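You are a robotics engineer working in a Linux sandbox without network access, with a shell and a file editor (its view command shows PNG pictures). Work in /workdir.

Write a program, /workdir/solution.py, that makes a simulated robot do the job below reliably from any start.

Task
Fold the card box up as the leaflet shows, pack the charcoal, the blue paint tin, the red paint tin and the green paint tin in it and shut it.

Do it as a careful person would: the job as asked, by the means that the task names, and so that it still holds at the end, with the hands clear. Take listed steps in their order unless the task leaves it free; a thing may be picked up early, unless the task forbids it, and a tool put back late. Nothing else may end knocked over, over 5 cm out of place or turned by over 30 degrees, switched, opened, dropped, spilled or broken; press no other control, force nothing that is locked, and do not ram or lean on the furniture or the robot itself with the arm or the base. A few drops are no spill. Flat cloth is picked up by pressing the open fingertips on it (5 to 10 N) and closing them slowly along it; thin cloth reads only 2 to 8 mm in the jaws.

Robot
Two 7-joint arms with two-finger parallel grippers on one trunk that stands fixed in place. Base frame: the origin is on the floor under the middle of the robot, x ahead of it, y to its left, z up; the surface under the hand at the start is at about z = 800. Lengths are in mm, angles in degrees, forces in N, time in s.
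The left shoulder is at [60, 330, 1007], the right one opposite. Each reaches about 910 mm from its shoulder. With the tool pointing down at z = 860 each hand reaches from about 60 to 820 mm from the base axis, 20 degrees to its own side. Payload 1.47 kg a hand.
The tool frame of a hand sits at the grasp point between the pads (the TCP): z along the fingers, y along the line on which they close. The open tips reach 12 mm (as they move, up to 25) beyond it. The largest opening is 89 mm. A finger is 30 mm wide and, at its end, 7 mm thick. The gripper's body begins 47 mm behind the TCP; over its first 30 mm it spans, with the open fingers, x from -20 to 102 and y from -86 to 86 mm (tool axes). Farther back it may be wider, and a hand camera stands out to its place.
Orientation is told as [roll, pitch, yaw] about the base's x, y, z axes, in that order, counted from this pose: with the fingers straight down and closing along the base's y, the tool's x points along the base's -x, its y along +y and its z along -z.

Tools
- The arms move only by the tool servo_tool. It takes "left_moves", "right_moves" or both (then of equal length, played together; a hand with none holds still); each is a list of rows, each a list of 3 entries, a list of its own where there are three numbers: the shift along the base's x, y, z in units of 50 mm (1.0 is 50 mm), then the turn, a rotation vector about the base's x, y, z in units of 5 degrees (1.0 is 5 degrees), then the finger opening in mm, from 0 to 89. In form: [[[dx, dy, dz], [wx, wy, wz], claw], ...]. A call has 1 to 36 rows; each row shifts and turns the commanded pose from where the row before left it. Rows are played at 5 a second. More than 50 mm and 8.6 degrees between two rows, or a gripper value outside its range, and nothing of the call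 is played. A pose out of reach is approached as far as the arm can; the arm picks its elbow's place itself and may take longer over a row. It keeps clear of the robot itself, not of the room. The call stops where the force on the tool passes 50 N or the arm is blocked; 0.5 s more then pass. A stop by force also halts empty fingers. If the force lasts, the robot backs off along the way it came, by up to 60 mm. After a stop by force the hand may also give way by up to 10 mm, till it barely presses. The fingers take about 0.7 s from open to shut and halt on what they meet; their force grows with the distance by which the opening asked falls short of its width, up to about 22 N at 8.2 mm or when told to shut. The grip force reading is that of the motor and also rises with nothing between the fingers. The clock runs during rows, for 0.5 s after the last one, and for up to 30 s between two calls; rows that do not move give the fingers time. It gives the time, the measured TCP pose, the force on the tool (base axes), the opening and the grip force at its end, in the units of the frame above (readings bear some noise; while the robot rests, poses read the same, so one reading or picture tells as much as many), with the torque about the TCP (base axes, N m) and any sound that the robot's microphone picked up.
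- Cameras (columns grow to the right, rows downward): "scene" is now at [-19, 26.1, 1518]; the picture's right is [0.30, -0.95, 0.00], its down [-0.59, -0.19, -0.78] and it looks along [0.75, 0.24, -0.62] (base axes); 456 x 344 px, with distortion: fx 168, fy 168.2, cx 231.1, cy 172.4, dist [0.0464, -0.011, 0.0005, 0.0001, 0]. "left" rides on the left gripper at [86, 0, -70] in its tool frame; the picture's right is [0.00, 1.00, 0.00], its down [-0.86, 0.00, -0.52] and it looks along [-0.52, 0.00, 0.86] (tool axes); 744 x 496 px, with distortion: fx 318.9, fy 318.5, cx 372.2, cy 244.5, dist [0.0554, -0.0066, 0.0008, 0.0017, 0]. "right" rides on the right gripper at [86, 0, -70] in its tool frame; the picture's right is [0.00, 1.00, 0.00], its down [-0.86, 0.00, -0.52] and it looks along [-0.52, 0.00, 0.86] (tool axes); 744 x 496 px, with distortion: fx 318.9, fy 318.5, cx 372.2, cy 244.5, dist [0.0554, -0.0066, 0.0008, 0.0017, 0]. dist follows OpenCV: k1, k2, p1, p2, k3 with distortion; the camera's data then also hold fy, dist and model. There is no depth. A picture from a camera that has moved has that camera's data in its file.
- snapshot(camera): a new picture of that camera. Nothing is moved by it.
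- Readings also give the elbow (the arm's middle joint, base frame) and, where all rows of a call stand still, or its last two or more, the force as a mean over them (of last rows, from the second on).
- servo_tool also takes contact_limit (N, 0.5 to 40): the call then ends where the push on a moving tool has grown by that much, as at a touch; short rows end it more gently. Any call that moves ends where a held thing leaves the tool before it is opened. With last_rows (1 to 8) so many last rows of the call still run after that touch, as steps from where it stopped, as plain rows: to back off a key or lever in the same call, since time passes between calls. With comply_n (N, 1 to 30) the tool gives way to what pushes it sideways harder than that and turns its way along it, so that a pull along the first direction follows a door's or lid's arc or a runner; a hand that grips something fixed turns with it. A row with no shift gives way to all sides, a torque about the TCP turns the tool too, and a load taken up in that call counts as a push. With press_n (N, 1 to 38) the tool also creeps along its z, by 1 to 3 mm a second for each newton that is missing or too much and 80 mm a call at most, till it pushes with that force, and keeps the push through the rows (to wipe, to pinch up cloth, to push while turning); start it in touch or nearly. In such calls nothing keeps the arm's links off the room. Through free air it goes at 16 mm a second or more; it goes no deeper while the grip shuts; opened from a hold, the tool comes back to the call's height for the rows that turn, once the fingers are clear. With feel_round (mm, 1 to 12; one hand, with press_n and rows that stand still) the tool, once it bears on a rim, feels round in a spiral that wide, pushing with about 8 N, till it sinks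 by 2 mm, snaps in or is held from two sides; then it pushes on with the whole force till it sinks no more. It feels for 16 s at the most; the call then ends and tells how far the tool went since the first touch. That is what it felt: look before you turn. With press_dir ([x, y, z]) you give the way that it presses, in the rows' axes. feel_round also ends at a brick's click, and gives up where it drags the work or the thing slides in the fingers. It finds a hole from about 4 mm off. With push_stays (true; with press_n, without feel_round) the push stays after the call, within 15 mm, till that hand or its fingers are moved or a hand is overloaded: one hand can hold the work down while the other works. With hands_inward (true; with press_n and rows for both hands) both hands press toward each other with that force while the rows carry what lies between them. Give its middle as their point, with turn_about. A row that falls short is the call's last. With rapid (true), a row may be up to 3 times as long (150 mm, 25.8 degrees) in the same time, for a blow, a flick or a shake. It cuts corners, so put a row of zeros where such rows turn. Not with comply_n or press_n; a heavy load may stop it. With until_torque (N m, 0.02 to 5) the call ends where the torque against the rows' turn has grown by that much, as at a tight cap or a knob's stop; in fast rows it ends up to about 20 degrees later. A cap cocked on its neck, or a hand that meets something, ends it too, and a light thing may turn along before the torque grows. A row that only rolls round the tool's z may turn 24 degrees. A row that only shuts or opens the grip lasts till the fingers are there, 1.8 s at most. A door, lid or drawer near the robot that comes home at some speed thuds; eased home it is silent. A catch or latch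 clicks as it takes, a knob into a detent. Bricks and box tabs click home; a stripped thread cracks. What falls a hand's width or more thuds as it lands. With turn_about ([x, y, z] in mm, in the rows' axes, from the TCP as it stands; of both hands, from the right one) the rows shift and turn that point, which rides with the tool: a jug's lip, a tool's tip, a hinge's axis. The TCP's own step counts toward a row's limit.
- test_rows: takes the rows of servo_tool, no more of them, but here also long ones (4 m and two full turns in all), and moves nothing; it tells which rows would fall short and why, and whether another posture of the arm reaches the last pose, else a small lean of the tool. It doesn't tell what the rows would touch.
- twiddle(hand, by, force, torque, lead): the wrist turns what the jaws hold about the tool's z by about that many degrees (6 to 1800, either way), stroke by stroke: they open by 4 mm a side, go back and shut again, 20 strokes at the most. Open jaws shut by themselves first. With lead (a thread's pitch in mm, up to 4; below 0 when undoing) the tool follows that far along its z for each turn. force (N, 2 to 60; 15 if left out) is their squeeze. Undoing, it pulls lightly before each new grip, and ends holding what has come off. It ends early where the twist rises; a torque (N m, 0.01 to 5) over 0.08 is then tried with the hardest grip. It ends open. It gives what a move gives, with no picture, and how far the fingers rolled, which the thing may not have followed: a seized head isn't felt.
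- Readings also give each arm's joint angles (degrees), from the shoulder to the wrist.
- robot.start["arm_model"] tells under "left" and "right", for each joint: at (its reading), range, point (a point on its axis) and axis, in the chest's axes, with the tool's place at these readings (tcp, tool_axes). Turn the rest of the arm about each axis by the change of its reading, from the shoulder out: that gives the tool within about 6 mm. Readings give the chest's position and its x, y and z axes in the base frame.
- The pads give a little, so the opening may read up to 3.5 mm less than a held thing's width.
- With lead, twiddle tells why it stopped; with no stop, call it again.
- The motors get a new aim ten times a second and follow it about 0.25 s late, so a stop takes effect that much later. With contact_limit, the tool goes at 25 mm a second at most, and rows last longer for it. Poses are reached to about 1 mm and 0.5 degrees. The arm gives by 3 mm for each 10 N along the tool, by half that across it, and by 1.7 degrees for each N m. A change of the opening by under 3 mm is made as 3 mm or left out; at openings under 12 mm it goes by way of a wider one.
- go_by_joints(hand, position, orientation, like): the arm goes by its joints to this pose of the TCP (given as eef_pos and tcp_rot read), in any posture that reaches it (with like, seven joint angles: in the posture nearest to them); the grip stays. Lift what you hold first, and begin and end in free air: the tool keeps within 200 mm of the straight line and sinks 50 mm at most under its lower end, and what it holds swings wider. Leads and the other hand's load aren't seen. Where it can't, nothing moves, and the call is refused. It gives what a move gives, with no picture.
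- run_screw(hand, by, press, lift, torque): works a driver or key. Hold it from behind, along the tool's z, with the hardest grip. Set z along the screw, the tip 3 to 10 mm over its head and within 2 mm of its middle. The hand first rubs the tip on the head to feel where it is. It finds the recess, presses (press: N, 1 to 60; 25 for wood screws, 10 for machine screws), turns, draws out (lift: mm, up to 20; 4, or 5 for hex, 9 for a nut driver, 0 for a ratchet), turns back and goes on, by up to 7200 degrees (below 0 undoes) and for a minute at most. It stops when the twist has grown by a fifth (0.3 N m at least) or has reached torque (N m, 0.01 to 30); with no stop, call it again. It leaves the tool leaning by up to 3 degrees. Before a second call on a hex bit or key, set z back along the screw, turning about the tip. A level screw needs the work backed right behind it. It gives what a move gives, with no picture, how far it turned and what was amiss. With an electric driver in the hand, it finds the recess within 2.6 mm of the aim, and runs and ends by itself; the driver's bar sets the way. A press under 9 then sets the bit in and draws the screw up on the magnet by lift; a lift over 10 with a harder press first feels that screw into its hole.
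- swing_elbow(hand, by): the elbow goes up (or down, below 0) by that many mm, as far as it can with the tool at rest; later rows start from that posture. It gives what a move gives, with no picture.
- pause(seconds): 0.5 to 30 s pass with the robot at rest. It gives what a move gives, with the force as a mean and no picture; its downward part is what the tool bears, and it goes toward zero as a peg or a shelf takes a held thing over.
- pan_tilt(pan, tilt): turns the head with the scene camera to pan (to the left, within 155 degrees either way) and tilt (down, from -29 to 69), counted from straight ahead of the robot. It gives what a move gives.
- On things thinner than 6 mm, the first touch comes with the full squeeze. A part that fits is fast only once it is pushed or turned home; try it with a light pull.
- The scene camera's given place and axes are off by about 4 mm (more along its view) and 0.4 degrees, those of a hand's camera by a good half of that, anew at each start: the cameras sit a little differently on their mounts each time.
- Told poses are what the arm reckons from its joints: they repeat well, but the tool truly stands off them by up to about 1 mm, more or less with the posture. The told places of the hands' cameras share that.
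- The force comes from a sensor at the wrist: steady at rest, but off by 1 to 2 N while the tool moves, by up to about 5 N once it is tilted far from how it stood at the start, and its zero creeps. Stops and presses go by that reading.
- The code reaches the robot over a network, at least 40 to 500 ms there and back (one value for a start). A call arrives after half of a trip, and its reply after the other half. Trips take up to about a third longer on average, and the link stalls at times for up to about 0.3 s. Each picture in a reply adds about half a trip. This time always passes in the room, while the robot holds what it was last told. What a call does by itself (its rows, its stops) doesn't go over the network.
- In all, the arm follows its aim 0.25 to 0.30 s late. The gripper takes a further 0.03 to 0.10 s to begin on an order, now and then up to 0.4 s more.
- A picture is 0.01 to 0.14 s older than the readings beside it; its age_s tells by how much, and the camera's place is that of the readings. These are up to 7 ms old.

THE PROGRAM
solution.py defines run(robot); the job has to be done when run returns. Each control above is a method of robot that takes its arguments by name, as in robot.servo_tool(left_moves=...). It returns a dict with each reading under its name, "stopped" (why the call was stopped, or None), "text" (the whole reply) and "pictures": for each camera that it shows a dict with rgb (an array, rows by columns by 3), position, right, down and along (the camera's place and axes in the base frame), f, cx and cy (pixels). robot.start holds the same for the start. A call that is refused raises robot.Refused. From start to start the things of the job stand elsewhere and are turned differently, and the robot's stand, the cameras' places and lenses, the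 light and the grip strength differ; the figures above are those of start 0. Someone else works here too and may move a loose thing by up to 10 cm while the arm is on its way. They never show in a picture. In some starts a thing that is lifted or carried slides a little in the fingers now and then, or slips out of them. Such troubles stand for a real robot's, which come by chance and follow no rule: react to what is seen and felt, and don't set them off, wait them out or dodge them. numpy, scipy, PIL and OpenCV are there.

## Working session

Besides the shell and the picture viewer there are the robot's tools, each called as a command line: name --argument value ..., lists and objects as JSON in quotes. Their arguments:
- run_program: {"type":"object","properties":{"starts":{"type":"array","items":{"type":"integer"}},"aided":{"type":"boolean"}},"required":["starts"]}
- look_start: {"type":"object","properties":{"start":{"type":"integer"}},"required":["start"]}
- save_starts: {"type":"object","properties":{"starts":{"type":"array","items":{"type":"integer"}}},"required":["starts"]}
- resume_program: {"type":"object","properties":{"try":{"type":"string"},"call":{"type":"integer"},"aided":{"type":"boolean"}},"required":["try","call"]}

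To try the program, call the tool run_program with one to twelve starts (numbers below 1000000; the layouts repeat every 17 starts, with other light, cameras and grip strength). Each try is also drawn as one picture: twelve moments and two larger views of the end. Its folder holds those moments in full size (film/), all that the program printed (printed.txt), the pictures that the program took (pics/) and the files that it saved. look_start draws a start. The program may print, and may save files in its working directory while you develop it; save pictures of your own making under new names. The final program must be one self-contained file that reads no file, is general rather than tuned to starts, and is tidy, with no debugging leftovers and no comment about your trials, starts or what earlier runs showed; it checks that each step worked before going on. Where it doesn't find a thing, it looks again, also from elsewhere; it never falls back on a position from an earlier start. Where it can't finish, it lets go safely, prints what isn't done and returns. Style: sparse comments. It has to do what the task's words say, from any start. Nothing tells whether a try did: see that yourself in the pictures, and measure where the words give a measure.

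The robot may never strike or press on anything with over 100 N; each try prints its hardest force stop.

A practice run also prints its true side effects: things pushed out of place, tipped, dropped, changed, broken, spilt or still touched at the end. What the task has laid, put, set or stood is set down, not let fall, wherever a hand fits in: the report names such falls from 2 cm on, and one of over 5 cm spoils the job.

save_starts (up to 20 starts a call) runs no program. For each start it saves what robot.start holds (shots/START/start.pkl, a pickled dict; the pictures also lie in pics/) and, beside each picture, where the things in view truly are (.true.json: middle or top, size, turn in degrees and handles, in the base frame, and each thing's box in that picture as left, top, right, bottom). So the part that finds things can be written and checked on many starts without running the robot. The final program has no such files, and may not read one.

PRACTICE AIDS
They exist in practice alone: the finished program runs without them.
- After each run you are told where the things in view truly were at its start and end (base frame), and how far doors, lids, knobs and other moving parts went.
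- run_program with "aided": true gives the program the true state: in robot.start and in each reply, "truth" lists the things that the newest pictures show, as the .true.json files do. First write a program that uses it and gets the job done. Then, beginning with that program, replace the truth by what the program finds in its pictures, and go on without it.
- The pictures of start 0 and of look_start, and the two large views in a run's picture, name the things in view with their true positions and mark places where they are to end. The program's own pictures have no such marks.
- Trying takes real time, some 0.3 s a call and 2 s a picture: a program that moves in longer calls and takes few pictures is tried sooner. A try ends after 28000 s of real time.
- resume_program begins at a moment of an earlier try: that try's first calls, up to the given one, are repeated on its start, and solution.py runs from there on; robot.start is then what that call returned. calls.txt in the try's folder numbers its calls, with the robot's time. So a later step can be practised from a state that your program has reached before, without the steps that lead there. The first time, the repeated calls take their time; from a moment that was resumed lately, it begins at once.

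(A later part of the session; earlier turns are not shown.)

run_program --starts '[107,108,110,114,115,117,102,105,103,109,112,118]'

```text
start 107: the program ran to its end; ended at 1033 s after 434 calls; force stops 0; side effects: none; picture: runs/091_start107/film.png
truly, at the start (base frame, mm): card box middle [488.0, 195.0, 801.0], turned -1.0 degrees; charcoal middle [532.0, -293.0, 819.0], turned -12.0 degrees; card box inside top [488.0, 197.0, 803.0], turned -1.0 degrees; blue paint tin middle [551.0, -91.0, 819.0], turned -25.0 degrees; red paint tin middle [602.0, -169.0, 819.0], turned -10.0 degrees; green paint tin middle [518.0, -211.0, 819.0], turned 5.0 degrees; card box front wall middle [485.0, 88.0, 801.0], turned to -0.0 degrees (shut 90.0, open 0.0); card box wall top middle [485.0, 59.0, 801.0], turned to -0.0 degrees (shut 90.0, open 0.0); card box left front ear middle [368.0, 90.0, 801.0], turned to -0.0 degrees (shut 90.0, open 0.0); card box inner wall middle [484.0, 30.0, 801.0], turned to -0.0 degrees (shut 90.0, open 0.0); card box left side middle [371.0, 198.0, 801.0], turned to 0.0 degrees (shut 90.0, open 0.0); card box right front ear middle [602.0, 85.0, 801.0], turned to -0.0 degrees (shut 90.0, open 0.0); card box right side middle [605.0, 192.0, 801.0], turned to 0.0 degrees (shut 90.0, open 0.0); card box back wall middle [491.0, 302.0, 801.0], turned to -0.0 degrees (shut 90.0, open 0.0); card box left back ear middle [374.0, 304.0, 801.0], turned to 0.0 degrees (shut 90.0, open 0.0); card box right back ear middle [608.0, 299.0, 801.0], turned to 0.0 degrees (shut 90.0, open 0.0)
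truly, at the end (base frame, mm): card box middle [469.0, 61.0, 801.0], turned 1.0 degrees; card box lid middle [469.0, 68.0, 852.0], turned to 93.0 degrees (shut 90.0, open 0.0); card box wall top middle [471.0, -18.0, 853.0], turned to 86.5 degrees (shut 90.0, open 0.0); card box lid flap middle [471.0, -9.0, 830.0], turned to 86.7 degrees (shut 90.0, open 0.0); card box right lid wing middle [554.0, 67.0, 832.0], turned to 94.4 degrees (shut 90.0, open 0.0); card box inner wall middle [471.0, -14.0, 828.0], turned to 92.7 degrees (shut 90.0, open 0.0); card box front wall middle [471.0, -21.0, 827.0], turned to 89.5 degrees (shut 90.0, open 0.0); card box right side middle [560.0, 63.0, 827.0], turned to 90.2 degrees (shut 90.0, open 0.0); card box left lid wing middle [382.0, 63.0, 832.0], turned to 90.0 degrees (shut 90.0, open 0.0); card box back wall middle [467.0, 144.0, 827.0], turned to 87.6 degrees (shut 90.0, open 0.0); card box right front ear middle [533.0, -16.0, 827.0], turned to 89.6 degrees (shut 90.0, open 0.0); card box right back ear middle [530.0, 141.0, 827.0], turned to 89.5 degrees (shut 90.0, open 0.0); card box left side middle [378.0, 59.0, 827.0], turned to 89.9 degrees (shut 90.0, open 0.0); tube tray middle [410.0, -600.0, 815.0], turned 90.0 degrees; goods board middle [558.0, -197.0, 804.0], turned -15.0 degrees; rinsing jar middle [670.0, -420.0, 850.0], turned 90.0 degrees
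truly, parts that move: card box front wall turns from 90 (shut) to 0 (open) degrees: -0 at the start, -0.1 to 90.6 on the way, 89.5 at the end; card box wall top turns from 90 (shut) to 0 (open) degrees: -0 at the start, -0 to 89.1 on the way, 86.5 at the end; card box left front ear turns from 90 (shut) to 0 (open) degrees: -0 at the start, -68.2 to 146.5 on the way, 89.6 at the end; card box inner wall turns from 90 (shut) to 0 (open) degrees: -0 at the start, -0 to 109.8 on the way, 92.7 at the end; card box left side turns from 90 (shut) to 0 (open) degrees: 0 at the start, 0 to 157.7 on the way, 89.9 at the end; card box right front ear turns from 90 (shut) to 0 (open) degrees: -0 at the start, -38.7 to 148.5 on the way, 89.6 at the end; card box right side turns from 90 (shut) to 0 (open) degrees: 0 at the start, 0 to 149.4 on the way, 90.2 at the end; card box back wall turns from 90 (shut) to 0 (open) degrees: -0 at the start, -0.1 to 90.5 on the way, 87.6 at the end
fold up the sides: not right yet
The box is folded, packed and shut.

start 108: the program ran to its end; ended at 1136 s after 423 calls; force stops 0; side effects: none; picture: runs/091_start108/film.png
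truly, at the start (base frame, mm): card box middle [485.0, 112.0, 801.0], turned 13.0 degrees; charcoal middle [415.0, -265.0, 819.0], turned -107.0 degrees; card box inside top [485.0, 113.0, 803.0], turned 13.0 degrees; blue paint tin middle [615.0, -299.0, 819.0], turned -120.0 degrees; red paint tin middle [533.0, -344.0, 819.0], turned -105.0 degrees; green paint tin middle [499.0, -258.0, 819.0], turned -90.0 degrees; card box left front ear middle [396.0, -20.0, 801.0], turned to -0.0 degrees (shut 90.0, open 0.0); card box left side middle [371.0, 85.0, 801.0], turned to 0.0 degrees (shut 90.0, open 0.0); card box front wall middle [510.0, 7.0, 801.0], turned to -0.0 degrees (shut 90.0, open 0.0); rinsing jar middle [620.0, -520.0, 850.0], turned 90.0 degrees; card box wall top middle [517.0, -21.0, 801.0], turned to -0.0 degrees (shut 90.0, open 0.0); card box inner wall middle [523.0, -48.0, 801.0], turned to -0.0 degrees (shut 90.0, open 0.0); card box left back ear middle [347.0, 189.0, 801.0], turned to 0.0 degrees (shut 90.0, open 0.0); goods board middle [509.0, -299.0, 804.0], turned -110.0 degrees; card box back wall middle [461.0, 216.0, 801.0], turned to -0.0 degrees (shut 90.0, open 0.0); card box right front ear middle [624.0, 34.0, 801.0], turned to -0.0 degrees (shut 90.0, open 0.0)
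truly, at the end (base frame, mm): card box middle [425.0, 51.0, 801.0], turned 1.0 degrees; card box inside top [425.0, 53.0, 803.0], turned 1.0 degrees; card box lid middle [425.0, 58.0, 850.0], turned to 94.0 degrees (shut 90.0, open 0.0); card box wall top middle [427.0, -27.0, 853.0], turned to 87.9 degrees (shut 90.0, open 0.0); card box right lid wing middle [510.0, 57.0, 831.0], turned to 95.9 degrees (shut 90.0, open 0.0); card box lid flap middle [427.0, -19.0, 827.0], turned to 85.7 degrees (shut 90.0, open 0.0); card box inner wall middle [427.0, -24.0, 828.0], turned to 91.2 degrees (shut 90.0, open 0.0); card box front wall middle [427.0, -31.0, 827.0], turned to 89.4 degrees (shut 90.0, open 0.0); card box right side middle [517.0, 53.0, 827.0], turned to 90.2 degrees (shut 90.0, open 0.0); card box back wall middle [424.0, 134.0, 827.0], turned to 87.6 degrees (shut 90.0, open 0.0); card box left lid wing middle [338.0, 54.0, 830.0], turned to 89.9 degrees (shut 90.0, open 0.0); card box right front ear middle [489.0, -26.0, 827.0], turned to 89.6 degrees (shut 90.0, open 0.0); card box right back ear middle [487.0, 131.0, 827.0], turned to 89.5 degrees (shut 90.0, open 0.0); card box left side middle [334.0, 49.0, 827.0], turned to 89.9 degrees (shut 90.0, open 0.0); goods board middle [509.0, -299.0, 804.0], turned -110.0 degrees; rinsing jar middle [620.0, -520.0, 850.0], turned 90.0 degrees
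truly, parts that move: card box left front ear turns from 90 (shut) to 0 (open) degrees: -0 at the start, -65.9 to 149.2 on the way, 89.6 at the end; card box left side turns from 90 (shut) to 0 (open) degrees: 0 at the start, 0 to 157 on the way, 89.9 at the end; card box front wall turns from 90 (shut) to 0 (open) degrees: -0 at the start, -0.1 to 90.6 on the way, 89.4 at the end; card box wall top turns from 90 (shut) to 0 (open) degrees: -0 at the start, -0.1 to 96.7 on the way, 87.9 at the end; card box inner wall turns from 90 (shut) to 0 (open) degrees: -0 at the start, -0 to 109.9 on the way, 91.2 at the end; card box left back ear turns from 90 (shut) to 0 (open) degrees: 0 at the start, -65.9 to 146.6 on the way, 90 at the end; card box back wall turns from 90 (shut) to 0 (open) degrees: -0 at the start, -0 to 90.5 on the way, 87.6 at the end; card box right front ear turns from 90 (shut) to 0 (open) degrees: -0 at the start, -28.1 to 146.1 on the way, 89.6 at the end
The box is folded, packed and shut.

start 110: the program ran to its end; ended at 980 s after 427 calls; force stops 0; side effects: none; picture: runs/091_start110/film.png
truly, at the start (base frame, mm): card box middle [563.0, 252.0, 801.0], turned 26.0 degrees; charcoal middle [708.0, -10.0, 819.0], turned 134.0 degrees; card box inside top [563.0, 253.0, 803.0], turned 26.0 degrees; blue paint tin middle [581.0, -168.0, 819.0], turned 121.0 degrees; red paint tin middle [581.0, -74.0, 819.0], turned 136.0 degrees; green paint tin middle [674.0, -86.0, 819.0], turned 151.0 degrees; card box left back ear middle [411.0, 296.0, 801.0], turned to 0.0 degrees (shut 90.0, open 0.0); card box left side middle [458.0, 200.0, 801.0], turned to 0.0 degrees (shut 90.0, open 0.0); goods board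 middle [633.0, -76.0, 804.0], turned 131.0 degrees; card box back wall middle [516.0, 348.0, 801.0], turned to -0.0 degrees (shut 90.0, open 0.0); card box left front ear middle [506.0, 104.0, 801.0], turned to -0.0 degrees (shut 90.0, open 0.0); card box left lid wing middle [374.0, 395.0, 801.0], turned to 0.0 degrees (shut 90.0, open 0.0); card box lid middle [471.0, 440.0, 801.0], turned to -0.0 degrees (shut 90.0, open 0.0); card box front wall middle [611.0, 156.0, 801.0], turned to -0.0 degrees (shut 90.0, open 0.0); card box wall top middle [624.0, 130.0, 801.0], turned to -0.0 degrees (shut 90.0, open 0.0); rinsing jar middle [720.0, -320.0, 850.0], turned 90.0 degrees
truly, at the end (base frame, mm): card box middle [481.0, 89.0, 801.0], turned 1.0 degrees; card box lid middle [481.0, 96.0, 852.0], turned to 92.6 degrees (shut 90.0, open 0.0); card box wall top middle [482.0, 10.0, 853.0], turned to 78.1 degrees (shut 90.0, open 0.0); card box lid flap middle [482.0, 19.0, 831.0], turned to 87.1 degrees (shut 90.0, open 0.0); card box right lid wing middle [566.0, 94.0, 833.0], turned to 94.3 degrees (shut 90.0, open 0.0); card box inner wall middle [482.0, 14.0, 829.0], turned to 100.9 degrees (shut 90.0, open 0.0); card box front wall middle [482.0, 7.0, 827.0], turned to 89.6 degrees (shut 90.0, open 0.0); card box left lid wing middle [394.0, 92.0, 833.0], turned to 89.9 degrees (shut 90.0, open 0.0); card box right side middle [572.0, 90.0, 827.0], turned to 90.0 degrees (shut 90.0, open 0.0); card box back wall middle [480.0, 172.0, 827.0], turned to 87.5 degrees (shut 90.0, open 0.0); card box right front ear middle [544.0, 11.0, 827.0], turned to 89.6 degrees (shut 90.0, open 0.0); card box left side middle [389.0, 88.0, 827.0], turned to 89.5 degrees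 (shut 90.0, open 0.0); card box right back ear middle [543.0, 168.0, 827.0], turned to 89.5 degrees (shut 90.0, open 0.0); tube tray middle [460.0, -500.0, 815.0], turned 90.0 degrees; goods board middle [633.0, -76.0, 804.0], turned 131.0 degrees; paint tube middle [556.0, -543.0, 812.0], turned 84.0 degrees
truly, parts that move: card box left back ear turns from 90 (shut) to 0 (open) degrees: 0 at the start, -66.7 to 146.4 on the way, 90 at the end; card box left side turns from 90 (shut) to 0 (open) degrees: 0 at the start, 0 to 157.2 on the way, 89.5 at the end; card box back wall turns from 90 (shut) to 0 (open) degrees: -0 at the start, -0 to 90.5 on the way, 87.5 at the end; card box left front ear turns from 90 (shut) to 0 (open) degrees: -0 at the start, -66.8 to 150.5 on the way, 89.6 at the end; card box left lid wing turns from 90 (shut) to 0 (open) degrees: 0 at the start, 0 to 161.9 on the way, 89.9 at the end; card box lid turns from 90 (shut) to 0 (open) degrees: -0 at the start, -0 to 92.6 on the way, 92.6 at the end; card box front wall turns from 90 (shut) to 0 (open) degrees: -0 at the start, -0.1 to 90.7 on the way, 89.6 at the end; card box wall top turns from 90 (shut) to 0 (open) degrees: -0 at the start, -0 to 80.6 on the way, 78.1 at the end
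The box is folded, packed and shut.

start 114: the program ran to its end; ended at 1014 s after 440 calls; force stops 0; side effects: none; picture: runs/091_start114/film.png
truly, at the start (base frame, mm): card box middle [502.0, 250.0, 801.0], turned -9.0 degrees; charcoal middle [517.0, -26.0, 819.0], turned 161.0 degrees; card box inside top [502.0, 252.0, 803.0], turned -9.0 degrees; blue paint tin middle [476.0, -224.0, 819.0], turned 148.0 degrees; red paint tin middle [434.0, -141.0, 819.0], turned 163.0 degrees; green paint tin middle [521.0, -109.0, 819.0], turned 178.0 degrees; card box left side middle [386.0, 268.0, 801.0], turned to 0.0 degrees (shut 90.0, open 0.0); card box left front ear middle [370.0, 161.0, 801.0], turned to -0.0 degrees (shut 90.0, open 0.0); card box front wall middle [486.0, 144.0, 801.0], turned to -0.0 degrees (shut 90.0, open 0.0); card box wall top middle [482.0, 115.0, 801.0], turned to -0.0 degrees (shut 90.0, open 0.0); card box left back ear middle [403.0, 373.0, 801.0], turned to 0.0 degrees (shut 90.0, open 0.0); card box inner wall middle [477.0, 87.0, 801.0], turned to -0.0 degrees (shut 90.0, open 0.0); goods board middle [480.0, -119.0, 804.0], turned 158.0 degrees; card box back wall middle [518.0, 356.0, 801.0], turned to -0.0 degrees (shut 90.0, open 0.0); card box right side middle [618.0, 232.0, 801.0], turned to 0.0 degrees (shut 90.0, open 0.0); card box right front ear middle [602.0, 126.0, 801.0], turned to -0.0 degrees (shut 90.0, open 0.0)
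truly, at the end (base frame, mm): card box middle [470.0, 143.0, 801.0], turned 2.0 degrees; card box inside top [470.0, 145.0, 803.0], turned 2.0 degrees; card box lid middle [470.0, 150.0, 851.0], turned to 93.5 degrees (shut 90.0, open 0.0); card box wall top middle [472.0, 65.0, 853.0], turned to 84.4 degrees (shut 90.0, open 0.0); card box right lid wing middle [555.0, 150.0, 831.0], turned to 96.0 degrees (shut 90.0, open 0.0); card box lid flap middle [472.0, 73.0, 829.0], turned to 86.3 degrees (shut 90.0, open 0.0); card box inner wall middle [472.0, 69.0, 828.0], turned to 94.8 degrees (shut 90.0, open 0.0); card box front wall middle [472.0, 62.0, 827.0], turned to 89.5 degrees (shut 90.0, open 0.0); card box right side middle [561.0, 146.0, 827.0], turned to 89.9 degrees (shut 90.0, open 0.0); card box left lid wing middle [383.0, 145.0, 831.0], turned to 89.9 degrees (shut 90.0, open 0.0); card box back wall middle [468.0, 226.0, 827.0], turned to 87.6 degrees (shut 90.0, open 0.0); card box right front ear middle [534.0, 67.0, 827.0], turned to 89.6 degrees (shut 90.0, open 0.0); card box right back ear middle [531.0, 224.0, 827.0], turned to 89.5 degrees (shut 90.0, open 0.0); card box left side middle [378.0, 141.0, 827.0], turned to 89.9 degrees (shut 90.0, open 0.0); goods board middle [480.0, -119.0, 804.0], turned 158.0 degrees; tube tray middle [410.0, -500.0, 815.0], turned 90.0 degrees
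truly, parts that move: card box left side turns from 90 (shut) to 0 (open) degrees: 0 at the start, 0 to 157.5 on the way, 89.9 at the end; card box left front ear turns from 90 (shut) to 0 (open) degrees: -0 at the start, -67.5 to 146.5 on the way, 89.6 at the end; card box front wall turns from 90 (shut) to 0 (open) degrees: -0 at the start, -0.1 to 90.6 on the way, 89.5 at the end; card box wall top turns from 90 (shut) to 0 (open) degrees: -0 at the start, -0 to 86.5 on the way, 84.4 at the end; card box left back ear turns from 90 (shut) to 0 (open) degrees: 0 at the start, -67.4 to 148.4 on the way, 89.9 at the end; card box inner wall turns from 90 (shut) to 0 (open) degrees: -0 at the start, -0.6 to 110.2 on the way, 94.8 at the end; card box back wall turns from 90 (shut) to 0 (open) degrees: -0 at the start, -0 to 90.5 on the way, 87.6 at the end; card box right side turns from 90 (shut) to 0 (open) degrees: 0 at the start, 0 to 149.2 on the way, 89.9 at the end
fold up the sides: not right yet
The box is folded, packed and shut.

start 115: the program ran to its end; ended at 672 s after 257 calls; force stops 0; side effects: none; picture: runs/091_start115/film.png
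truly, at the start (base frame, mm): card box middle [584.0, 289.0, 801.0], turned 13.0 degrees; charcoal middle [689.0, 17.0, 819.0], turned 164.0 degrees; card box inside top [584.0, 291.0, 803.0], turned 13.0 degrees; blue paint tin middle [656.0, -183.0, 819.0], turned 151.0 degrees; red paint tin middle [610.0, -102.0, 819.0], turned 166.0 degrees; green paint tin middle [697.0, -66.0, 819.0], turned -179.0 degrees; card box left front ear middle [496.0, 157.0, 801.0], turned to -0.0 degrees (shut 90.0, open 0.0); card box left side middle [470.0, 262.0, 801.0], turned to 0.0 degrees (shut 90.0, open 0.0); tube tray middle [510.0, -500.0, 815.0], turned 90.0 degrees; paint tube middle [606.0, -543.0, 812.0], turned 84.0 degrees; paint tube middle [654.0, -543.0, 812.0], turned 95.0 degrees; card box left back ear middle [446.0, 365.0, 801.0], turned to 0.0 degrees (shut 90.0, open 0.0); card box front wall middle [609.0, 185.0, 801.0], turned to -0.0 degrees (shut 90.0, open 0.0); card box wall top middle [616.0, 156.0, 801.0], turned to -0.0 degrees (shut 90.0, open 0.0); paint tube middle [702.0, -543.0, 812.0], turned 84.0 degrees; card box inner wall middle [623.0, 129.0, 801.0], turned to -0.0 degrees (shut 90.0, open 0.0)
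truly, at the end (base frame, mm): card box middle [587.0, 189.0, 802.0], turned -1.0 degrees; charcoal middle [689.0, 17.0, 819.0], turned 164.0 degrees; card box inside top [587.0, 190.0, 803.0], turned -1.0 degrees; red paint tin middle [610.0, -102.0, 819.0], turned 166.0 degrees; green paint tin middle [697.0, -66.0, 819.0], turned -179.0 degrees; card box left back ear middle [526.0, 269.0, 827.0], turned to 86.6 degrees (shut 90.0, open 0.0); card box back wall middle [589.0, 296.0, 802.0], turned to -0.0 degrees (shut 90.0, open 0.0); card box right back ear middle [652.0, 267.0, 827.0], turned to 87.9 degrees (shut 90.0, open 0.0); card box lid middle [591.0, 398.0, 801.0], turned to 0.0 degrees (shut 90.0, open 0.0); card box left lid wing middle [484.0, 403.0, 802.0], turned to 0.1 degrees (shut 90.0, open 0.0); card box right lid wing middle [697.0, 399.0, 802.0], turned to 0.2 degrees (shut 90.0, open 0.0); card box left side middle [496.0, 190.0, 827.0], turned to 90.2 degrees (shut 90.0, open 0.0); card box lid flap middle [592.0, 495.0, 802.0], turned to 0.0 degrees (shut 90.0, open 0.0); card box right side middle [679.0, 187.0, 827.0], turned to 89.2 degrees (shut 90.0, open 0.0); card box wall top middle [586.0, 110.0, 853.0], turned to 83.9 degrees (shut 90.0, open 0.0); card box inner wall middle [586.0, 114.0, 828.0], turned to 95.3 degrees (shut 90.0, open 0.0)
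truly, parts that move: card box left front ear turns from 90 (shut) to 0 (open) degrees: -0 at the start, -63.5 to 147.4 on the way, 89.6 at the end; card box left side turns from 90 (shut) to 0 (open) degrees: 0 at the start, 0 to 156.2 on the way, 90.2 at the end; card box left back ear turns from 90 (shut) to 0 (open) degrees: 0 at the start, -63.5 to 146.3 on the way, 86.6 at the end; card box front wall turns from 90 (shut) to 0 (open) degrees: -0 at the start, -0.1 to 90.5 on the way, 89.5 at the end; card box wall top turns from 90 (shut) to 0 (open) degrees: -0 at the start, -0 to 84.7 on the way, 83.9 at the end; card box inner wall turns from 90 (shut) to 0 (open) degrees: -0 at the start, -0.5 to 109.2 on the way, 95.3 at the end; card box left lid wing turns from 90 (shut) to 0 (open) degrees: 0 at the start, 0 to 0.1 on the way, 0.1 at the end; card box back wall turns from 90 (shut) to 0 (open) degrees: -0 at the start, -0 to 0.8 on the way, -0 at the end
raise the back wall: stopped in row 8 (right hand): the arm was blocked (hand on something outside); the commanded pose is now the measured one
raise the back wall: stopped in row 8 (right hand): the arm was blocked (hand on something outside); the commanded pose is now the measured one
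raise the back wall: stopped in row 8 (right hand): the arm was blocked (hand on something outside); the commanded pose is now the measured one
raise the back wall: stopped in row 8 (right hand): the arm was blocked (hand on something outside); the commanded pose is now the measured one
raise the back wall: it did not work
Not done: raise the back wall, fold the wings, fold the flap, stand the lid up, pack the charcoal, pack the blue paint tin, pack the red paint tin, pack the green paint tin, shut the lid

start 117: the program ran to its end; ended at 983 s after 437 calls; force stops 0; side effects: none; picture: runs/091_start117/film.png
truly, at the start (base frame, mm): card box middle [546.0, 226.0, 801.0], turned 16.0 degrees; charcoal middle [538.0, -242.0, 819.0], turned -1.0 degrees; card box inside top [545.0, 228.0, 803.0], turned 16.0 degrees; blue paint tin middle [518.0, -40.0, 819.0], turned -14.0 degrees; red paint tin middle [583.0, -107.0, 819.0], turned 1.0 degrees; green paint tin middle [509.0, -164.0, 819.0], turned 16.0 degrees; goods board middle [546.0, -143.0, 804.0], turned -4.0 degrees; card box left side middle [433.0, 193.0, 801.0], turned to 0.0 degrees (shut 90.0, open 0.0); card box left front ear middle [464.0, 90.0, 801.0], turned to -0.0 degrees (shut 90.0, open 0.0); card box left back ear middle [403.0, 296.0, 801.0], turned to 0.0 degrees (shut 90.0, open 0.0); card box front wall middle [576.0, 124.0, 801.0], turned to -0.0 degrees (shut 90.0, open 0.0); card box wall top middle [584.0, 96.0, 801.0], turned to -0.0 degrees (shut 90.0, open 0.0); card box inner wall middle [592.0, 69.0, 801.0], turned to -0.0 degrees (shut 90.0, open 0.0); card box back wall middle [515.0, 329.0, 801.0], turned to -0.0 degrees (shut 90.0,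 open 0.0); card box left lid wing middle [383.0, 400.0, 801.0], turned to 0.0 degrees (shut 90.0, open 0.0); rinsing jar middle [720.0, -370.0, 850.0], turned 90.0 degrees
truly, at the end (base frame, mm): card box middle [483.0, 102.0, 801.0], turned 0.0 degrees; card box lid middle [483.0, 109.0, 852.0], turned to 93.1 degrees (shut 90.0, open 0.0); card box wall top middle [483.0, 24.0, 853.0], turned to 85.6 degrees (shut 90.0, open 0.0); card box lid flap middle [483.0, 32.0, 830.0], turned to 86.7 degrees (shut 90.0, open 0.0); card box right lid wing middle [568.0, 107.0, 832.0], turned to 95.5 degrees (shut 90.0, open 0.0); card box inner wall middle [483.0, 28.0, 828.0], turned to 93.5 degrees (shut 90.0, open 0.0); card box front wall middle [483.0, 20.0, 827.0], turned to 89.5 degrees (shut 90.0, open 0.0); card box left lid wing middle [396.0, 106.0, 832.0], turned to 89.8 degrees (shut 90.0, open 0.0); card box right side middle [575.0, 103.0, 827.0], turned to 89.8 degrees (shut 90.0, open 0.0); card box back wall middle [483.0, 185.0, 827.0], turned to 87.6 degrees (shut 90.0, open 0.0); card box right front ear middle [546.0, 24.0, 827.0], turned to 89.6 degrees (shut 90.0, open 0.0); card box right back ear middle [546.0, 181.0, 827.0], turned to 89.5 degrees (shut 90.0, open 0.0); card box left side middle [391.0, 102.0, 827.0], turned to 89.9 degrees (shut 90.0, open 0.0); tube tray middle [460.0, -550.0, 815.0], turned 90.0 degrees; goods board middle [546.0, -143.0, 804.0], turned -4.0 degrees; paint tube middle [556.0, -593.0, 812.0], turned 84.0 degrees
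truly, parts that move: card box left side turns from 90 (shut) to 0 (open) degrees: 0 at the start, 0 to 157.7 on the way, 89.9 at the end; card box left front ear turns from 90 (shut) to 0 (open) degrees: -0 at the start, -68.2 to 146.5 on the way, 89.6 at the end; card box left back ear turns from 90 (shut) to 0 (open) degrees: 0 at the start, -68.2 to 147.1 on the way, 90 at the end; card box front wall turns from 90 (shut) to 0 (open) degrees: -0 at the start, -0.1 to 90.6 on the way, 89.5 at the end; card box wall top turns from 90 (shut) to 0 (open) degrees: -0 at the start, -0 to 87.8 on the way, 85.6 at the end; card box inner wall turns from 90 (shut) to 0 (open) degrees: -0 at the start, -0 to 110.3 on the way, 93.5 at the end; card box back wall turns from 90 (shut) to 0 (open) degrees: -0 at the start, -0 to 90.5 on the way, 87.6 at the end; card box left lid wing turns from 90 (shut) to 0 (open) degrees: 0 at the start, 0 to 164.3 on the way, 89.8 at the end
The box is folded, packed and shut.

start 102: the program ran to its end; ended at 714 s after 298 calls; force stops 0; side effects: none; picture: runs/091_start102/film.png
truly, at the start (base frame, mm): card box middle [488.0, 347.0, 801.0], turned -11.0 degrees; charcoal middle [700.0, -52.0, 819.0], turned 57.0 degrees; card box inside top [488.0, 348.0, 803.0], turned -11.0 degrees; blue paint tin middle [518.0, 38.0, 819.0], turned 44.0 degrees; red paint tin middle [610.0, 58.0, 819.0], turned 59.0 degrees; green paint tin middle [618.0, -36.0, 819.0], turned 74.0 degrees; tube tray middle [410.0, -500.0, 815.0], turned 90.0 degrees; paint tube middle [506.0, -543.0, 812.0], turned 84.0 degrees; card box left front ear middle [352.0, 264.0, 801.0], turned to -0.0 degrees (shut 90.0, open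 0.0); card box left side middle [373.0, 369.0, 801.0], turned to 0.0 degrees (shut 90.0, open 0.0); card box front wall middle [467.0, 241.0, 801.0], turned to -0.0 degrees (shut 90.0, open 0.0); paint tube middle [554.0, -543.0, 812.0], turned 95.0 degrees; card box wall top middle [462.0, 213.0, 801.0], turned to -0.0 degrees (shut 90.0, open 0.0); card box inner wall middle [456.0, 185.0, 801.0], turned to -0.0 degrees (shut 90.0, open 0.0); paint tube middle [602.0, -543.0, 812.0], turned 84.0 degrees; card box left back ear middle [394.0, 474.0, 801.0], turned to 0.0 degrees (shut 90.0, open 0.0)
truly, at the end (base frame, mm): card box middle [485.0, 268.0, 802.0], turned -1.0 degrees; charcoal middle [700.0, -52.0, 819.0], turned 57.0 degrees; card box inside top [485.0, 270.0, 803.0], turned -1.0 degrees; blue paint tin middle [518.0, 38.0, 819.0], turned 44.0 degrees; red paint tin middle [610.0, 58.0, 819.0], turned 59.0 degrees; card box left back ear middle [423.0, 349.0, 827.0], turned to 87.8 degrees (shut 90.0, open 0.0); card box back wall middle [487.0, 376.0, 802.0], turned to -0.0 degrees (shut 90.0, open 0.0); card box right back ear middle [550.0, 346.0, 828.0], turned to 87.8 degrees (shut 90.0, open 0.0); card box lid middle [489.0, 478.0, 801.0], turned to 0.0 degrees (shut 90.0, open 0.0); card box left lid wing middle [382.0, 483.0, 802.0], turned to 0.1 degrees (shut 90.0, open 0.0); card box right lid wing middle [596.0, 479.0, 802.0], turned to 0.2 degrees (shut 90.0, open 0.0); card box left side middle [393.0, 270.0, 827.0], turned to 89.0 degrees (shut 90.0, open 0.0); card box lid flap middle [491.0, 575.0, 802.0], turned to 0.0 degrees (shut 90.0, open 0.0); card box right side middle [577.0, 267.0, 827.0], turned to 89.0 degrees (shut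 90.0, open 0.0); card box wall top middle [484.0, 190.0, 853.0], turned to 79.3 degrees (shut 90.0, open 0.0); card box inner wall middle [484.0, 194.0, 829.0], turned to 99.8 degrees (shut 90.0, open 0.0)
truly, parts that move: card box left front ear turns from 90 (shut) to 0 (open) degrees: -0 at the start, -60.6 to 148.7 on the way, 89.6 at the end; card box left side turns from 90 (shut) to 0 (open) degrees: 0 at the start, 0 to 155.3 on the way, 89 at the end; card box front wall turns from 90 (shut) to 0 (open) degrees: -0 at the start, -0.1 to 90.5 on the way, 89.5 at the end; card box wall top turns from 90 (shut) to 0 (open) degrees: -0 at the start, -0.3 to 80.1 on the way, 79.3 at the end; card box inner wall turns from 90 (shut) to 0 (open) degrees: -0 at the start, -1 to 109.4 on the way, 99.8 at the end; card box left back ear turns from 90 (shut) to 0 (open) degrees: 0 at the start, -60.5 to 148.9 on the way, 87.8 at the end; card box back wall turns from 90 (shut) to 0 (open) degrees: -0 at the start, -0.3 to 0.2 on the way, -0 at the end; card box right side turns from 90 (shut) to 0 (open) degrees: 0 at the start, 0 to 151.5 on the way, 89 at the end
fold up the sides: not right yet
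fold up the sides: not right yet
raise the back wall: stopped in row 8 (right hand): the arm was blocked (hand on something outside); the commanded pose is now the measured one
raise the back wall: stopped in row 8 (right hand): the arm was blocked (hand on something outside); the commanded pose is now the measured one
raise the back wall: stopped in row 8 (right hand): the arm was blocked (hand on something outside); the commanded pose is now the measured one
raise the back wall: stopped in row 8 (right hand): the arm was blocked (hand on something outside); the commanded pose is now the measured one
raise the back wall: it did not work
Not done: raise the back wall, fold the wings, fold the flap, stand the lid up, pack the charcoal, pack the blue paint tin, pack the red paint tin, pack the green paint tin, shut the lid

start 105: the program ran to its end; ended at 1127 s after 483 calls; force stops 0; side effects: none; picture: runs/091_start105/film.png
truly, at the start (base frame, mm): card box middle [604.0, 293.0, 801.0], turned 170.0 degrees; charcoal middle [566.0, -135.0, 819.0], turned -86.0 degrees; card box inside top [604.0, 292.0, 803.0], turned 170.0 degrees; blue paint tin middle [766.0, -97.0, 819.0], turned -99.0 degrees; red paint tin middle [704.0, -168.0, 819.0], turned -84.0 degrees; green paint tin middle [642.0, -99.0, 819.0], turned -69.0 degrees; tube tray middle [560.0, -500.0, 815.0], turned 90.0 degrees; card box right lid wing middle [462.0, 103.0, 801.0], turned to 0.0 degrees (shut 90.0, open 0.0); card box right back ear middle [471.0, 209.0, 801.0], turned to 0.0 degrees (shut 90.0, open 0.0); paint tube middle [656.0, -543.0, 812.0], turned 84.0 degrees; card box right side middle [489.0, 314.0, 801.0], turned to -0.0 degrees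 (shut 90.0, open 0.0); paint tube middle [704.0, -543.0, 812.0], turned 95.0 degrees; card box lid middle [568.0, 87.0, 801.0], turned to 0.0 degrees (shut 90.0, open 0.0); card box back wall middle [586.0, 188.0, 801.0], turned to -0.0 degrees (shut 90.0, open 0.0); card box lid flap middle [551.0, -9.0, 801.0], turned to 0.0 degrees (shut 90.0, open 0.0); paint tube middle [752.0, -543.0, 812.0], turned 84.0 degrees
truly, at the end (base frame, mm): card box middle [580.0, 55.0, 801.0], turned 0.0 degrees; card box inside top [580.0, 57.0, 803.0], turned 0.0 degrees; card box lid middle [580.0, 62.0, 851.0], turned to 93.8 degrees (shut 90.0, open 0.0); card box wall top middle [580.0, -24.0, 853.0], turned to 85.9 degrees (shut 90.0, open 0.0); card box right lid wing middle [666.0, 59.0, 831.0], turned to 94.1 degrees (shut 90.0, open 0.0); card box lid flap middle [580.0, -15.0, 828.0], turned to 86.0 degrees (shut 90.0, open 0.0); card box inner wall middle [580.0, -20.0, 828.0], turned to 93.3 degrees (shut 90.0, open 0.0); card box front wall middle [580.0, -27.0, 827.0], turned to 89.5 degrees (shut 90.0, open 0.0); card box right side middle [671.0, 55.0, 827.0], turned to 90.3 degrees (shut 90.0, open 0.0); card box back wall middle [580.0, 138.0, 827.0], turned to 87.6 degrees (shut 90.0, open 0.0); card box right front ear middle [642.0, -24.0, 827.0], turned to 89.6 degrees (shut 90.0, open 0.0); card box right back ear middle [643.0, 133.0, 827.0], turned to 89.5 degrees (shut 90.0, open 0.0); card box left side middle [488.0, 55.0, 827.0], turned to 89.8 degrees (shut 90.0, open 0.0); goods board middle [666.0, -134.0, 804.0], turned -89.0 degrees; tube tray middle [560.0, -500.0, 815.0], turned 90.0 degrees; paint tube middle [656.0, -543.0, 812.0], turned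 84.0 degrees
truly, parts that move: card box right lid wing turns from 90 (shut) to 0 (open) degrees: 0 at the start, 0 to 158.4 on the way, 94.1 at the end; card box right back ear turns from 90 (shut) to 0 (open) degrees: 0 at the start, -28 to 147.2 on the way, 89.5 at the end; card box right side turns from 90 (shut) to 0 (open) degrees: -0 at the start, -0 to 146.9 on the way, 90.3 at the end; card box lid turns from 90 (shut) to 0 (open) degrees: 0 at the start, -1.8 to 93.8 on the way, 93.8 at the end; card box back wall turns from 90 (shut) to 0 (open) degrees: -0 at the start, -0.2 to 90.5 on the way, 87.6 at the end; card box lid flap turns from 90 (shut) to 0 (open) degrees: 0 at the start, -4.2 to 121.9 on the way, 86 at the end; card box right front ear turns from 90 (shut) to 0 (open) degrees: -0 at the start, -28 to 149.9 on the way, 89.6 at the end; card box front wall turns from 90 (shut) to 0 (open) degrees: -0 at the start, -0.1 to 90.6 on the way, 89.5 at the end
The box is folded, packed and shut.

start 103: the program ran to its end; ended at 990 s after 428 calls; force stops 0; side effects: none; picture: runs/091_start103/film.png
truly, at the start (base frame, mm): card box middle [581.0, 206.0, 801.0], turned -36.0 degrees; charcoal middle [666.0, -78.0, 819.0], turned -170.0 degrees; card box inside top [582.0, 208.0, 803.0], turned -36.0 degrees; blue paint tin middle [725.0, -272.0, 819.0], turned 177.0 degrees; red paint tin middle [648.0, -219.0, 819.0], turned -168.0 degrees; green paint tin middle [710.0, -149.0, 819.0], turned -153.0 degrees; tube tray middle [510.0, -600.0, 815.0], turned 90.0 degrees; card box left front ear middle [423.0, 189.0, 801.0], turned to -0.0 degrees (shut 90.0, open 0.0); card box inner wall middle [483.0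, 74.0, 801.0], turned to -0.0 degrees (shut 90.0, open 0.0); card box wall top middle [500.0, 97.0, 801.0], turned to -0.0 degrees (shut 90.0, open 0.0); card box front wall middle [517.0, 120.0, 801.0], turned to -0.0 degrees (shut 90.0, open 0.0); card box left side middle [486.0, 276.0, 801.0], turned to 0.0 degrees (shut 90.0, open 0.0); paint tube middle [606.0, -643.0, 812.0], turned 84.0 degrees; card box right front ear middle [611.0, 50.0, 801.0], turned to -0.0 degrees (shut 90.0, open 0.0); paint tube middle [654.0, -643.0, 812.0], turned 95.0 degrees; card box left back ear middle [550.0, 362.0, 801.0], turned to 0.0 degrees (shut 90.0, open 0.0)
truly, at the end (base frame, mm): card box middle [531.0, 59.0, 801.0], turned 0.0 degrees; card box lid middle [531.0, 66.0, 851.0], turned to 93.3 degrees (shut 90.0, open 0.0); card box wall top middle [532.0, -20.0, 853.0], turned to 86.7 degrees (shut 90.0, open 0.0); card box right lid wing middle [616.0, 63.0, 832.0], turned to 95.6 degrees (shut 90.0, open 0.0); card box lid flap middle [532.0, -12.0, 829.0], turned to 86.4 degrees (shut 90.0, open 0.0); card box inner wall middle [532.0, -16.0, 828.0], turned to 92.5 degrees (shut 90.0, open 0.0); card box front wall middle [532.0, -23.0, 827.0], turned to 89.4 degrees (shut 90.0, open 0.0); card box left lid wing middle [444.0, 62.0, 832.0], turned to 89.8 degrees (shut 90.0, open 0.0); card box back wall middle [531.0, 141.0, 827.0], turned to 87.6 degrees (shut 90.0, open 0.0); card box right side middle [623.0, 59.0, 827.0], turned to 90.1 degrees (shut 90.0, open 0.0); card box right front ear middle [594.0, -19.0, 827.0], turned to 89.6 degrees (shut 90.0, open 0.0); card box right back ear middle [594.0, 137.0, 827.0], turned to 89.5 degrees (shut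 90.0, open 0.0); card box left side middle [440.0, 58.0, 827.0], turned to 89.9 degrees (shut 90.0, open 0.0); tube tray middle [510.0, -600.0, 815.0], turned 90.0 degrees; goods board middle [678.0, -177.0, 804.0], turned -173.0 degrees; paint tube middle [606.0, -643.0, 812.0], turned 84.0 degrees
truly, parts that move: card box left front ear turns from 90 (shut) to 0 (open) degrees: -0 at the start, -63.2 to 150 on the way, 89.6 at the end; card box inner wall turns from 90 (shut) to 0 (open) degrees: -0 at the start, -0.1 to 109.1 on the way, 92.5 at the end; card box wall top turns from 90 (shut) to 0 (open) degrees: -0 at the start, -0 to 89.2 on the way, 86.7 at the end; card box front wall turns from 90 (shut) to 0 (open) degrees: -0 at the start, -0.1 to 90.6 on the way, 89.4 at the end; card box left side turns from 90 (shut) to 0 (open) degrees: 0 at the start, 0 to 156.1 on the way, 89.9 at the end; card box right front ear turns from 90 (shut) to 0 (open) degrees: -0 at the start, -34.6 to 147.4 on the way, 89.6 at the end; card box left back ear turns from 90 (shut) to 0 (open) degrees: 0 at the start, -63.2 to 146.7 on the way, 90 at the end; card box left lid wing turns from 90 (shut) to 0 (open) degrees: 0 at the start, 0 to 161.3 on the way, 89.8 at the end
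The box is folded, packed and shut.

start 109: the program ran to its end; ended at 1327 s after 498 calls; force stops 0; side effects: none; picture: runs/091_start109/film.png
truly, at the start (base frame, mm): card box middle [478.0, 206.0, 801.0], turned -5.0 degrees; charcoal middle [446.0, -234.0, 819.0], turned 3.0 degrees; card box inside top [478.0, 208.0, 803.0], turned -5.0 degrees; blue paint tin middle [411.0, -34.0, 819.0], turned -10.0 degrees; red paint tin middle [481.0, -96.0, 819.0], turned 5.0 degrees; green paint tin middle [411.0, -158.0, 819.0], turned 20.0 degrees; card box front wall middle [468.0, 99.0, 801.0], turned to -0.0 degrees (shut 90.0, open 0.0); card box left side middle [361.0, 217.0, 801.0], turned to 0.0 degrees (shut 90.0, open 0.0); card box wall top middle [465.0, 71.0, 801.0], turned to -0.0 degrees (shut 90.0, open 0.0); card box left front ear middle [351.0, 110.0, 801.0], turned to -0.0 degrees (shut 90.0, open 0.0); card box inner wall middle [463.0, 42.0, 801.0], turned to -0.0 degrees (shut 90.0, open 0.0); goods board middle [446.0, -134.0, 804.0], turned 0.0 degrees; card box back wall middle [487.0, 313.0, 801.0], turned to -0.0 degrees (shut 90.0, open 0.0); card box right side middle [594.0, 196.0, 801.0], turned to 0.0 degrees (shut 90.0, open 0.0); card box right front ear middle [584.0, 89.0, 801.0], turned to -0.0 degrees (shut 90.0, open 0.0); card box left back ear middle [371.0, 323.0, 801.0], turned to 0.0 degrees (shut 90.0, open 0.0)
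truly, at the end (base frame, mm): card box middle [434.0, 103.0, 801.0], turned -1.0 degrees; card box inside top [434.0, 105.0, 803.0], turned -1.0 degrees; card box lid middle [434.0, 110.0, 850.0], turned to 94.4 degrees (shut 90.0, open 0.0); card box wall top middle [433.0, 25.0, 853.0], turned to 86.5 degrees (shut 90.0, open 0.0); card box right lid wing middle [520.0, 107.0, 830.0], turned to 94.0 degrees (shut 90.0, open 0.0); card box inner wall middle [433.0, 29.0, 828.0], turned to 92.7 degrees (shut 90.0, open 0.0); card box lid flap middle [433.0, 33.0, 826.0], turned to 85.4 degrees (shut 90.0, open 0.0); card box front wall middle [433.0, 22.0, 827.0], turned to 89.5 degrees (shut 90.0, open 0.0); card box right side middle [526.0, 102.0, 827.0], turned to 89.8 degrees (shut 90.0, open 0.0); card box back wall middle [435.0, 186.0, 827.0], turned to 87.7 degrees (shut 90.0, open 0.0); card box right front ear middle [496.0, 24.0, 827.0], turned to 89.6 degrees (shut 90.0, open 0.0); card box left lid wing middle [347.0, 109.0, 830.0], turned to 89.2 degrees (shut 90.0, open 0.0); card box right back ear middle [498.0, 181.0, 827.0], turned to 89.5 degrees (shut 90.0, open 0.0); card box left side middle [343.0, 105.0, 827.0], turned to 90.1 degrees (shut 90.0, open 0.0); tube tray middle [360.0, -500.0, 815.0], turned 90.0 degrees; goods board middle [447.0, -136.0, 804.0], turned 0.0 degrees
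truly, parts that move: card box front wall turns from 90 (shut) to 0 (open) degrees: -0 at the start, -0.1 to 90.6 on the way, 89.5 at the end; card box left side turns from 90 (shut) to 0 (open) degrees: 0 at the start, 0 to 157 on the way, 90.1 at the end; card box wall top turns from 90 (shut) to 0 (open) degrees: -0 at the start, -0 to 88.8 on the way, 86.5 at the end; card box left front ear turns from 90 (shut) to 0 (open) degrees: -0 at the start, -66 to 149.9 on the way, 89.6 at the end; card box inner wall turns from 90 (shut) to 0 (open) degrees: -0 at the start, -0 to 108.9 on the way, 92.7 at the end; card box back wall turns from 90 (shut) to 0 (open) degrees: -0 at the start, -0 to 90.5 on the way, 87.7 at the end; card box right side turns from 90 (shut) to 0 (open) degrees: 0 at the start, 0 to 148.2 on the way, 89.8 at the end; card box right front ear turns from 90 (shut) to 0 (open) degrees: -0 at the start, -33.6 to 150.6 on the way, 89.6 at the end
fold up the sides: not right yet
shut the lid: the flap does not go in
shut the lid: the flap does not go in
The box is folded, packed and shut.

start 112: the program ran to its end; ended at 983 s after 431 calls; force stops 0; side effects: none; picture: runs/091_start112/film.png
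truly, at the start (base frame, mm): card box middle [665.0, 99.0, 801.0], turned 27.0 degrees; charcoal middle [672.0, -372.0, 819.0], turned 2.0 degrees; card box inside top [664.0, 100.0, 803.0], turned 27.0 degrees; blue paint tin middle [642.0, -171.0, 819.0], turned -11.0 degrees; red paint tin middle [711.0, -235.0, 819.0], turned 4.0 degrees; green paint tin middle [639.0, -295.0, 819.0], turned 19.0 degrees; card box left back ear middle [512.0, 140.0, 801.0], turned to 0.0 degrees (shut 90.0, open 0.0); card box left lid wing middle [473.0, 239.0, 801.0], turned to 0.0 degrees (shut 90.0, open 0.0); card box left side middle [560.0, 45.0, 801.0], turned to 0.0 degrees (shut 90.0, open 0.0); card box back wall middle [616.0, 194.0, 801.0], turned to -0.0 degrees (shut 90.0, open 0.0); card box lid middle [569.0, 285.0, 801.0], turned to -0.0 degrees (shut 90.0, open 0.0); tube tray middle [560.0, -650.0, 815.0], turned 90.0 degrees; card box left front ear middle [610.0, -50.0, 801.0], turned to -0.0 degrees (shut 90.0, open 0.0); card box lid flap middle [525.0, 372.0, 801.0], turned to 0.0 degrees (shut 90.0, open 0.0)
truly, at the end (base frame, mm): card box middle [586.0, 53.0, 801.0], turned -1.0 degrees; card box lid middle [586.0, 61.0, 852.0], turned to 92.6 degrees (shut 90.0, open 0.0); card box wall top middle [584.0, -25.0, 853.0], turned to 82.5 degrees (shut 90.0, open 0.0); card box lid flap middle [584.0, -17.0, 831.0], turned to 87.1 degrees (shut 90.0, open 0.0); card box right lid wing middle [671.0, 56.0, 833.0], turned to 94.2 degrees (shut 90.0, open 0.0); card box inner wall middle [584.0, -21.0, 828.0], turned to 96.6 degrees (shut 90.0, open 0.0); card box front wall middle [584.0, -28.0, 827.0], turned to 89.5 degrees (shut 90.0, open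 0.0); card box left lid wing middle [499.0, 59.0, 833.0], turned to 90.0 degrees (shut 90.0, open 0.0); card box right side middle [677.0, 52.0, 827.0], turned to 90.2 degrees (shut 90.0, open 0.0); card box back wall middle [587.0, 136.0, 827.0], turned to 87.5 degrees (shut 90.0, open 0.0); card box right front ear middle [646.0, -26.0, 827.0], turned to 89.6 degrees (shut 90.0, open 0.0); card box left side middle [494.0, 55.0, 827.0], turned to 89.9 degrees (shut 90.0, open 0.0); card box right back ear middle [650.0, 131.0, 827.0], turned to 89.5 degrees (shut 90.0, open 0.0); goods board middle [675.0, -272.0, 804.0], turned -1.0 degrees; tube tray middle [560.0, -650.0, 815.0], turned 90.0 degrees
truly, parts that move: card box left back ear turns from 90 (shut) to 0 (open) degrees: 0 at the start, -65.5 to 147.4 on the way, 89.9 at the end; card box left lid wing turns from 90 (shut) to 0 (open) degrees: 0 at the start, 0 to 158 on the way, 90 at the end; card box left side turns from 90 (shut) to 0 (open) degrees: 0 at the start, 0 to 156.9 on the way, 89.9 at the end; card box back wall turns from 90 (shut) to 0 (open) degrees: -0 at the start, -0.2 to 90.5 on the way, 87.5 at the end; card box lid turns from 90 (shut) to 0 (open) degrees: -0 at the start, -0.1 to 92.6 on the way, 92.6 at the end; card box left front ear turns from 90 (shut) to 0 (open) degrees: -0 at the start, -65.5 to 149.9 on the way, 89.6 at the end; card box lid flap turns from 90 (shut) to 0 (open) degrees: 0 at the start, -6 to 124.5 on the way, 87.1 at the end; card box right lid wing turns from 90 (shut) to 0 (open) degrees: 0 at the start, 0 to 158.8 on the way, 94.2 at the end
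The box is folded, packed and shut.

start 118: the program ran to its end; ended at 1094 s after 432 calls; force stops 0; side effects: none; picture: runs/091_start118/film.png
truly, at the start (base frame, mm): card box middle [609.0, 304.0, 801.0], turned -41.0 degrees; charcoal middle [487.0, -5.0, 819.0], turned -106.0 degrees; card box inside top [610.0, 305.0, 803.0], turned -41.0 degrees; blue paint tin middle [688.0, -36.0, 819.0], turned -119.0 degrees; red paint tin middle [607.0, -82.0, 819.0], turned -104.0 degrees; green paint tin middle [570.0, 4.0, 819.0], turned -89.0 degrees; goods board middle [582.0, -37.0, 804.0], turned -109.0 degrees; card box left front ear middle [450.0, 300.0, 801.0], turned to -0.0 degrees (shut 90.0, open 0.0); card box inner wall middle [501.0, 180.0, 801.0], turned to -0.0 degrees (shut 90.0, open 0.0); card box wall top middle [519.0, 201.0, 801.0], turned to -0.0 degrees (shut 90.0, open 0.0); card box left side middle [520.0, 381.0, 801.0], turned to 0.0 degrees (shut 90.0, open 0.0); card box front wall middle [538.0, 223.0, 801.0], turned to -0.0 degrees (shut 90.0, open 0.0); card box right front ear middle [627.0, 146.0, 801.0], turned to -0.0 degrees (shut 90.0, open 0.0); rinsing jar middle [770.0, -320.0, 850.0], turned 90.0 degrees; card box left back ear middle [590.0, 461.0, 801.0], turned to 0.0 degrees (shut 90.0, open 0.0)
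truly, at the end (base frame, mm): card box middle [531.0, 180.0, 801.0], turned -1.0 degrees; card box lid middle [531.0, 187.0, 852.0], turned to 93.1 degrees (shut 90.0, open 0.0); card box wall top middle [530.0, 101.0, 853.0], turned to 82.1 degrees (shut 90.0, open 0.0); card box right lid wing middle [617.0, 183.0, 832.0], turned to 94.4 degrees (shut 90.0, open 0.0); card box lid flap middle [530.0, 110.0, 830.0], turned to 86.6 degrees (shut 90.0, open 0.0); card box inner wall middle [530.0, 105.0, 828.0], turned to 97.0 degrees (shut 90.0, open 0.0); card box front wall middle [530.0, 98.0, 827.0], turned to 89.5 degrees (shut 90.0, open 0.0); card box right side middle [623.0, 178.0, 827.0], turned to 90.2 degrees (shut 90.0, open 0.0); card box back wall middle [533.0, 263.0, 827.0], turned to 87.6 degrees (shut 90.0, open 0.0); card box left lid wing middle [444.0, 185.0, 832.0], turned to 89.7 degrees (shut 90.0, open 0.0); card box right front ear middle [592.0, 101.0, 827.0], turned to 89.6 degrees (shut 90.0, open 0.0); card box right back ear middle [595.0, 257.0, 827.0], turned to 89.5 degrees (shut 90.0, open 0.0); card box left side middle [440.0, 181.0, 827.0], turned to 90.0 degrees (shut 90.0, open 0.0); goods board middle [582.0, -37.0, 804.0], turned -109.0 degrees; tube tray middle [510.0, -500.0, 815.0], turned 90.0 degrees; paint tube middle [606.0, -543.0, 812.0], turned 84.0 degrees
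truly, parts that move: card box left front ear turns from 90 (shut) to 0 (open) degrees: -0 at the start, -63.6 to 149.9 on the way, 89.6 at the end; card box inner wall turns from 90 (shut) to 0 (open) degrees: -0 at the start, -0 to 109.4 on the way, 97 at the end; card box wall top turns from 90 (shut) to 0 (open) degrees: -0 at the start, -0 to 91.6 on the way, 82.1 at the end; card box left side turns from 90 (shut) to 0 (open) degrees: 0 at the start, 0 to 156.2 on the way, 90 at the end; card box front wall turns from 90 (shut) to 0 (open) degrees: -0 at the start, -0.1 to 90.5 on the way, 89.5 at the end; card box right front ear turns from 90 (shut) to 0 (open) degrees: -0 at the start, -37.2 to 145.9 on the way, 89.6 at the end; card box left back ear turns from 90 (shut) to 0 (open) degrees: 0 at the start, -63.6 to 146 on the way, 90 at the end; card box back wall turns from 90 (shut) to 0 (open) degrees: -0 at the start, -0.3 to 90.5 on the way, 87.6 at the end
The box is folded, packed and shut.
```

```bash
cd /workdir; ls runs/091_start115; grep -n "" runs/091_start115/calls.txt | sed -n '196,222p' | cut -c1-330
```

```text
calls.txt
film
film.png
pics
printed.txt
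solution.py
196:196 529.1 s servo_tool
197:197 531.2 s servo_tool
198:198 533.8 s servo_tool
199:199 535.5 s servo_tool
200:200 537.0 s servo_tool
201:201 538.3 s servo_tool
202:202 539.6 s servo_tool
203:203 541.5 s servo_tool
204:204 541.8 s snapshot
205:205 544.6 s servo_tool
206:206 547.3 s servo_tool
207:207 549.2 s servo_tool
208:208 549.6 s snapshot
209:209 552.5 s servo_tool
210:210 553.7 s servo_tool
211:211 557.0 s servo_tool
212:212 559.0 s servo_tool
213:213 563.0 s servo_tool
214:214 564.8 s servo_tool
215:215 566.9 s servo_tool
216:216 568.4 s servo_tool
217:217 568.7 s snapshot
218:218 570.9 s servo_tool
219:219 572.9 s servo_tool
220:220 574.5 s servo_tool
221:221 577.8 s servo_tool
222:222 578.8 s servo_tool
```

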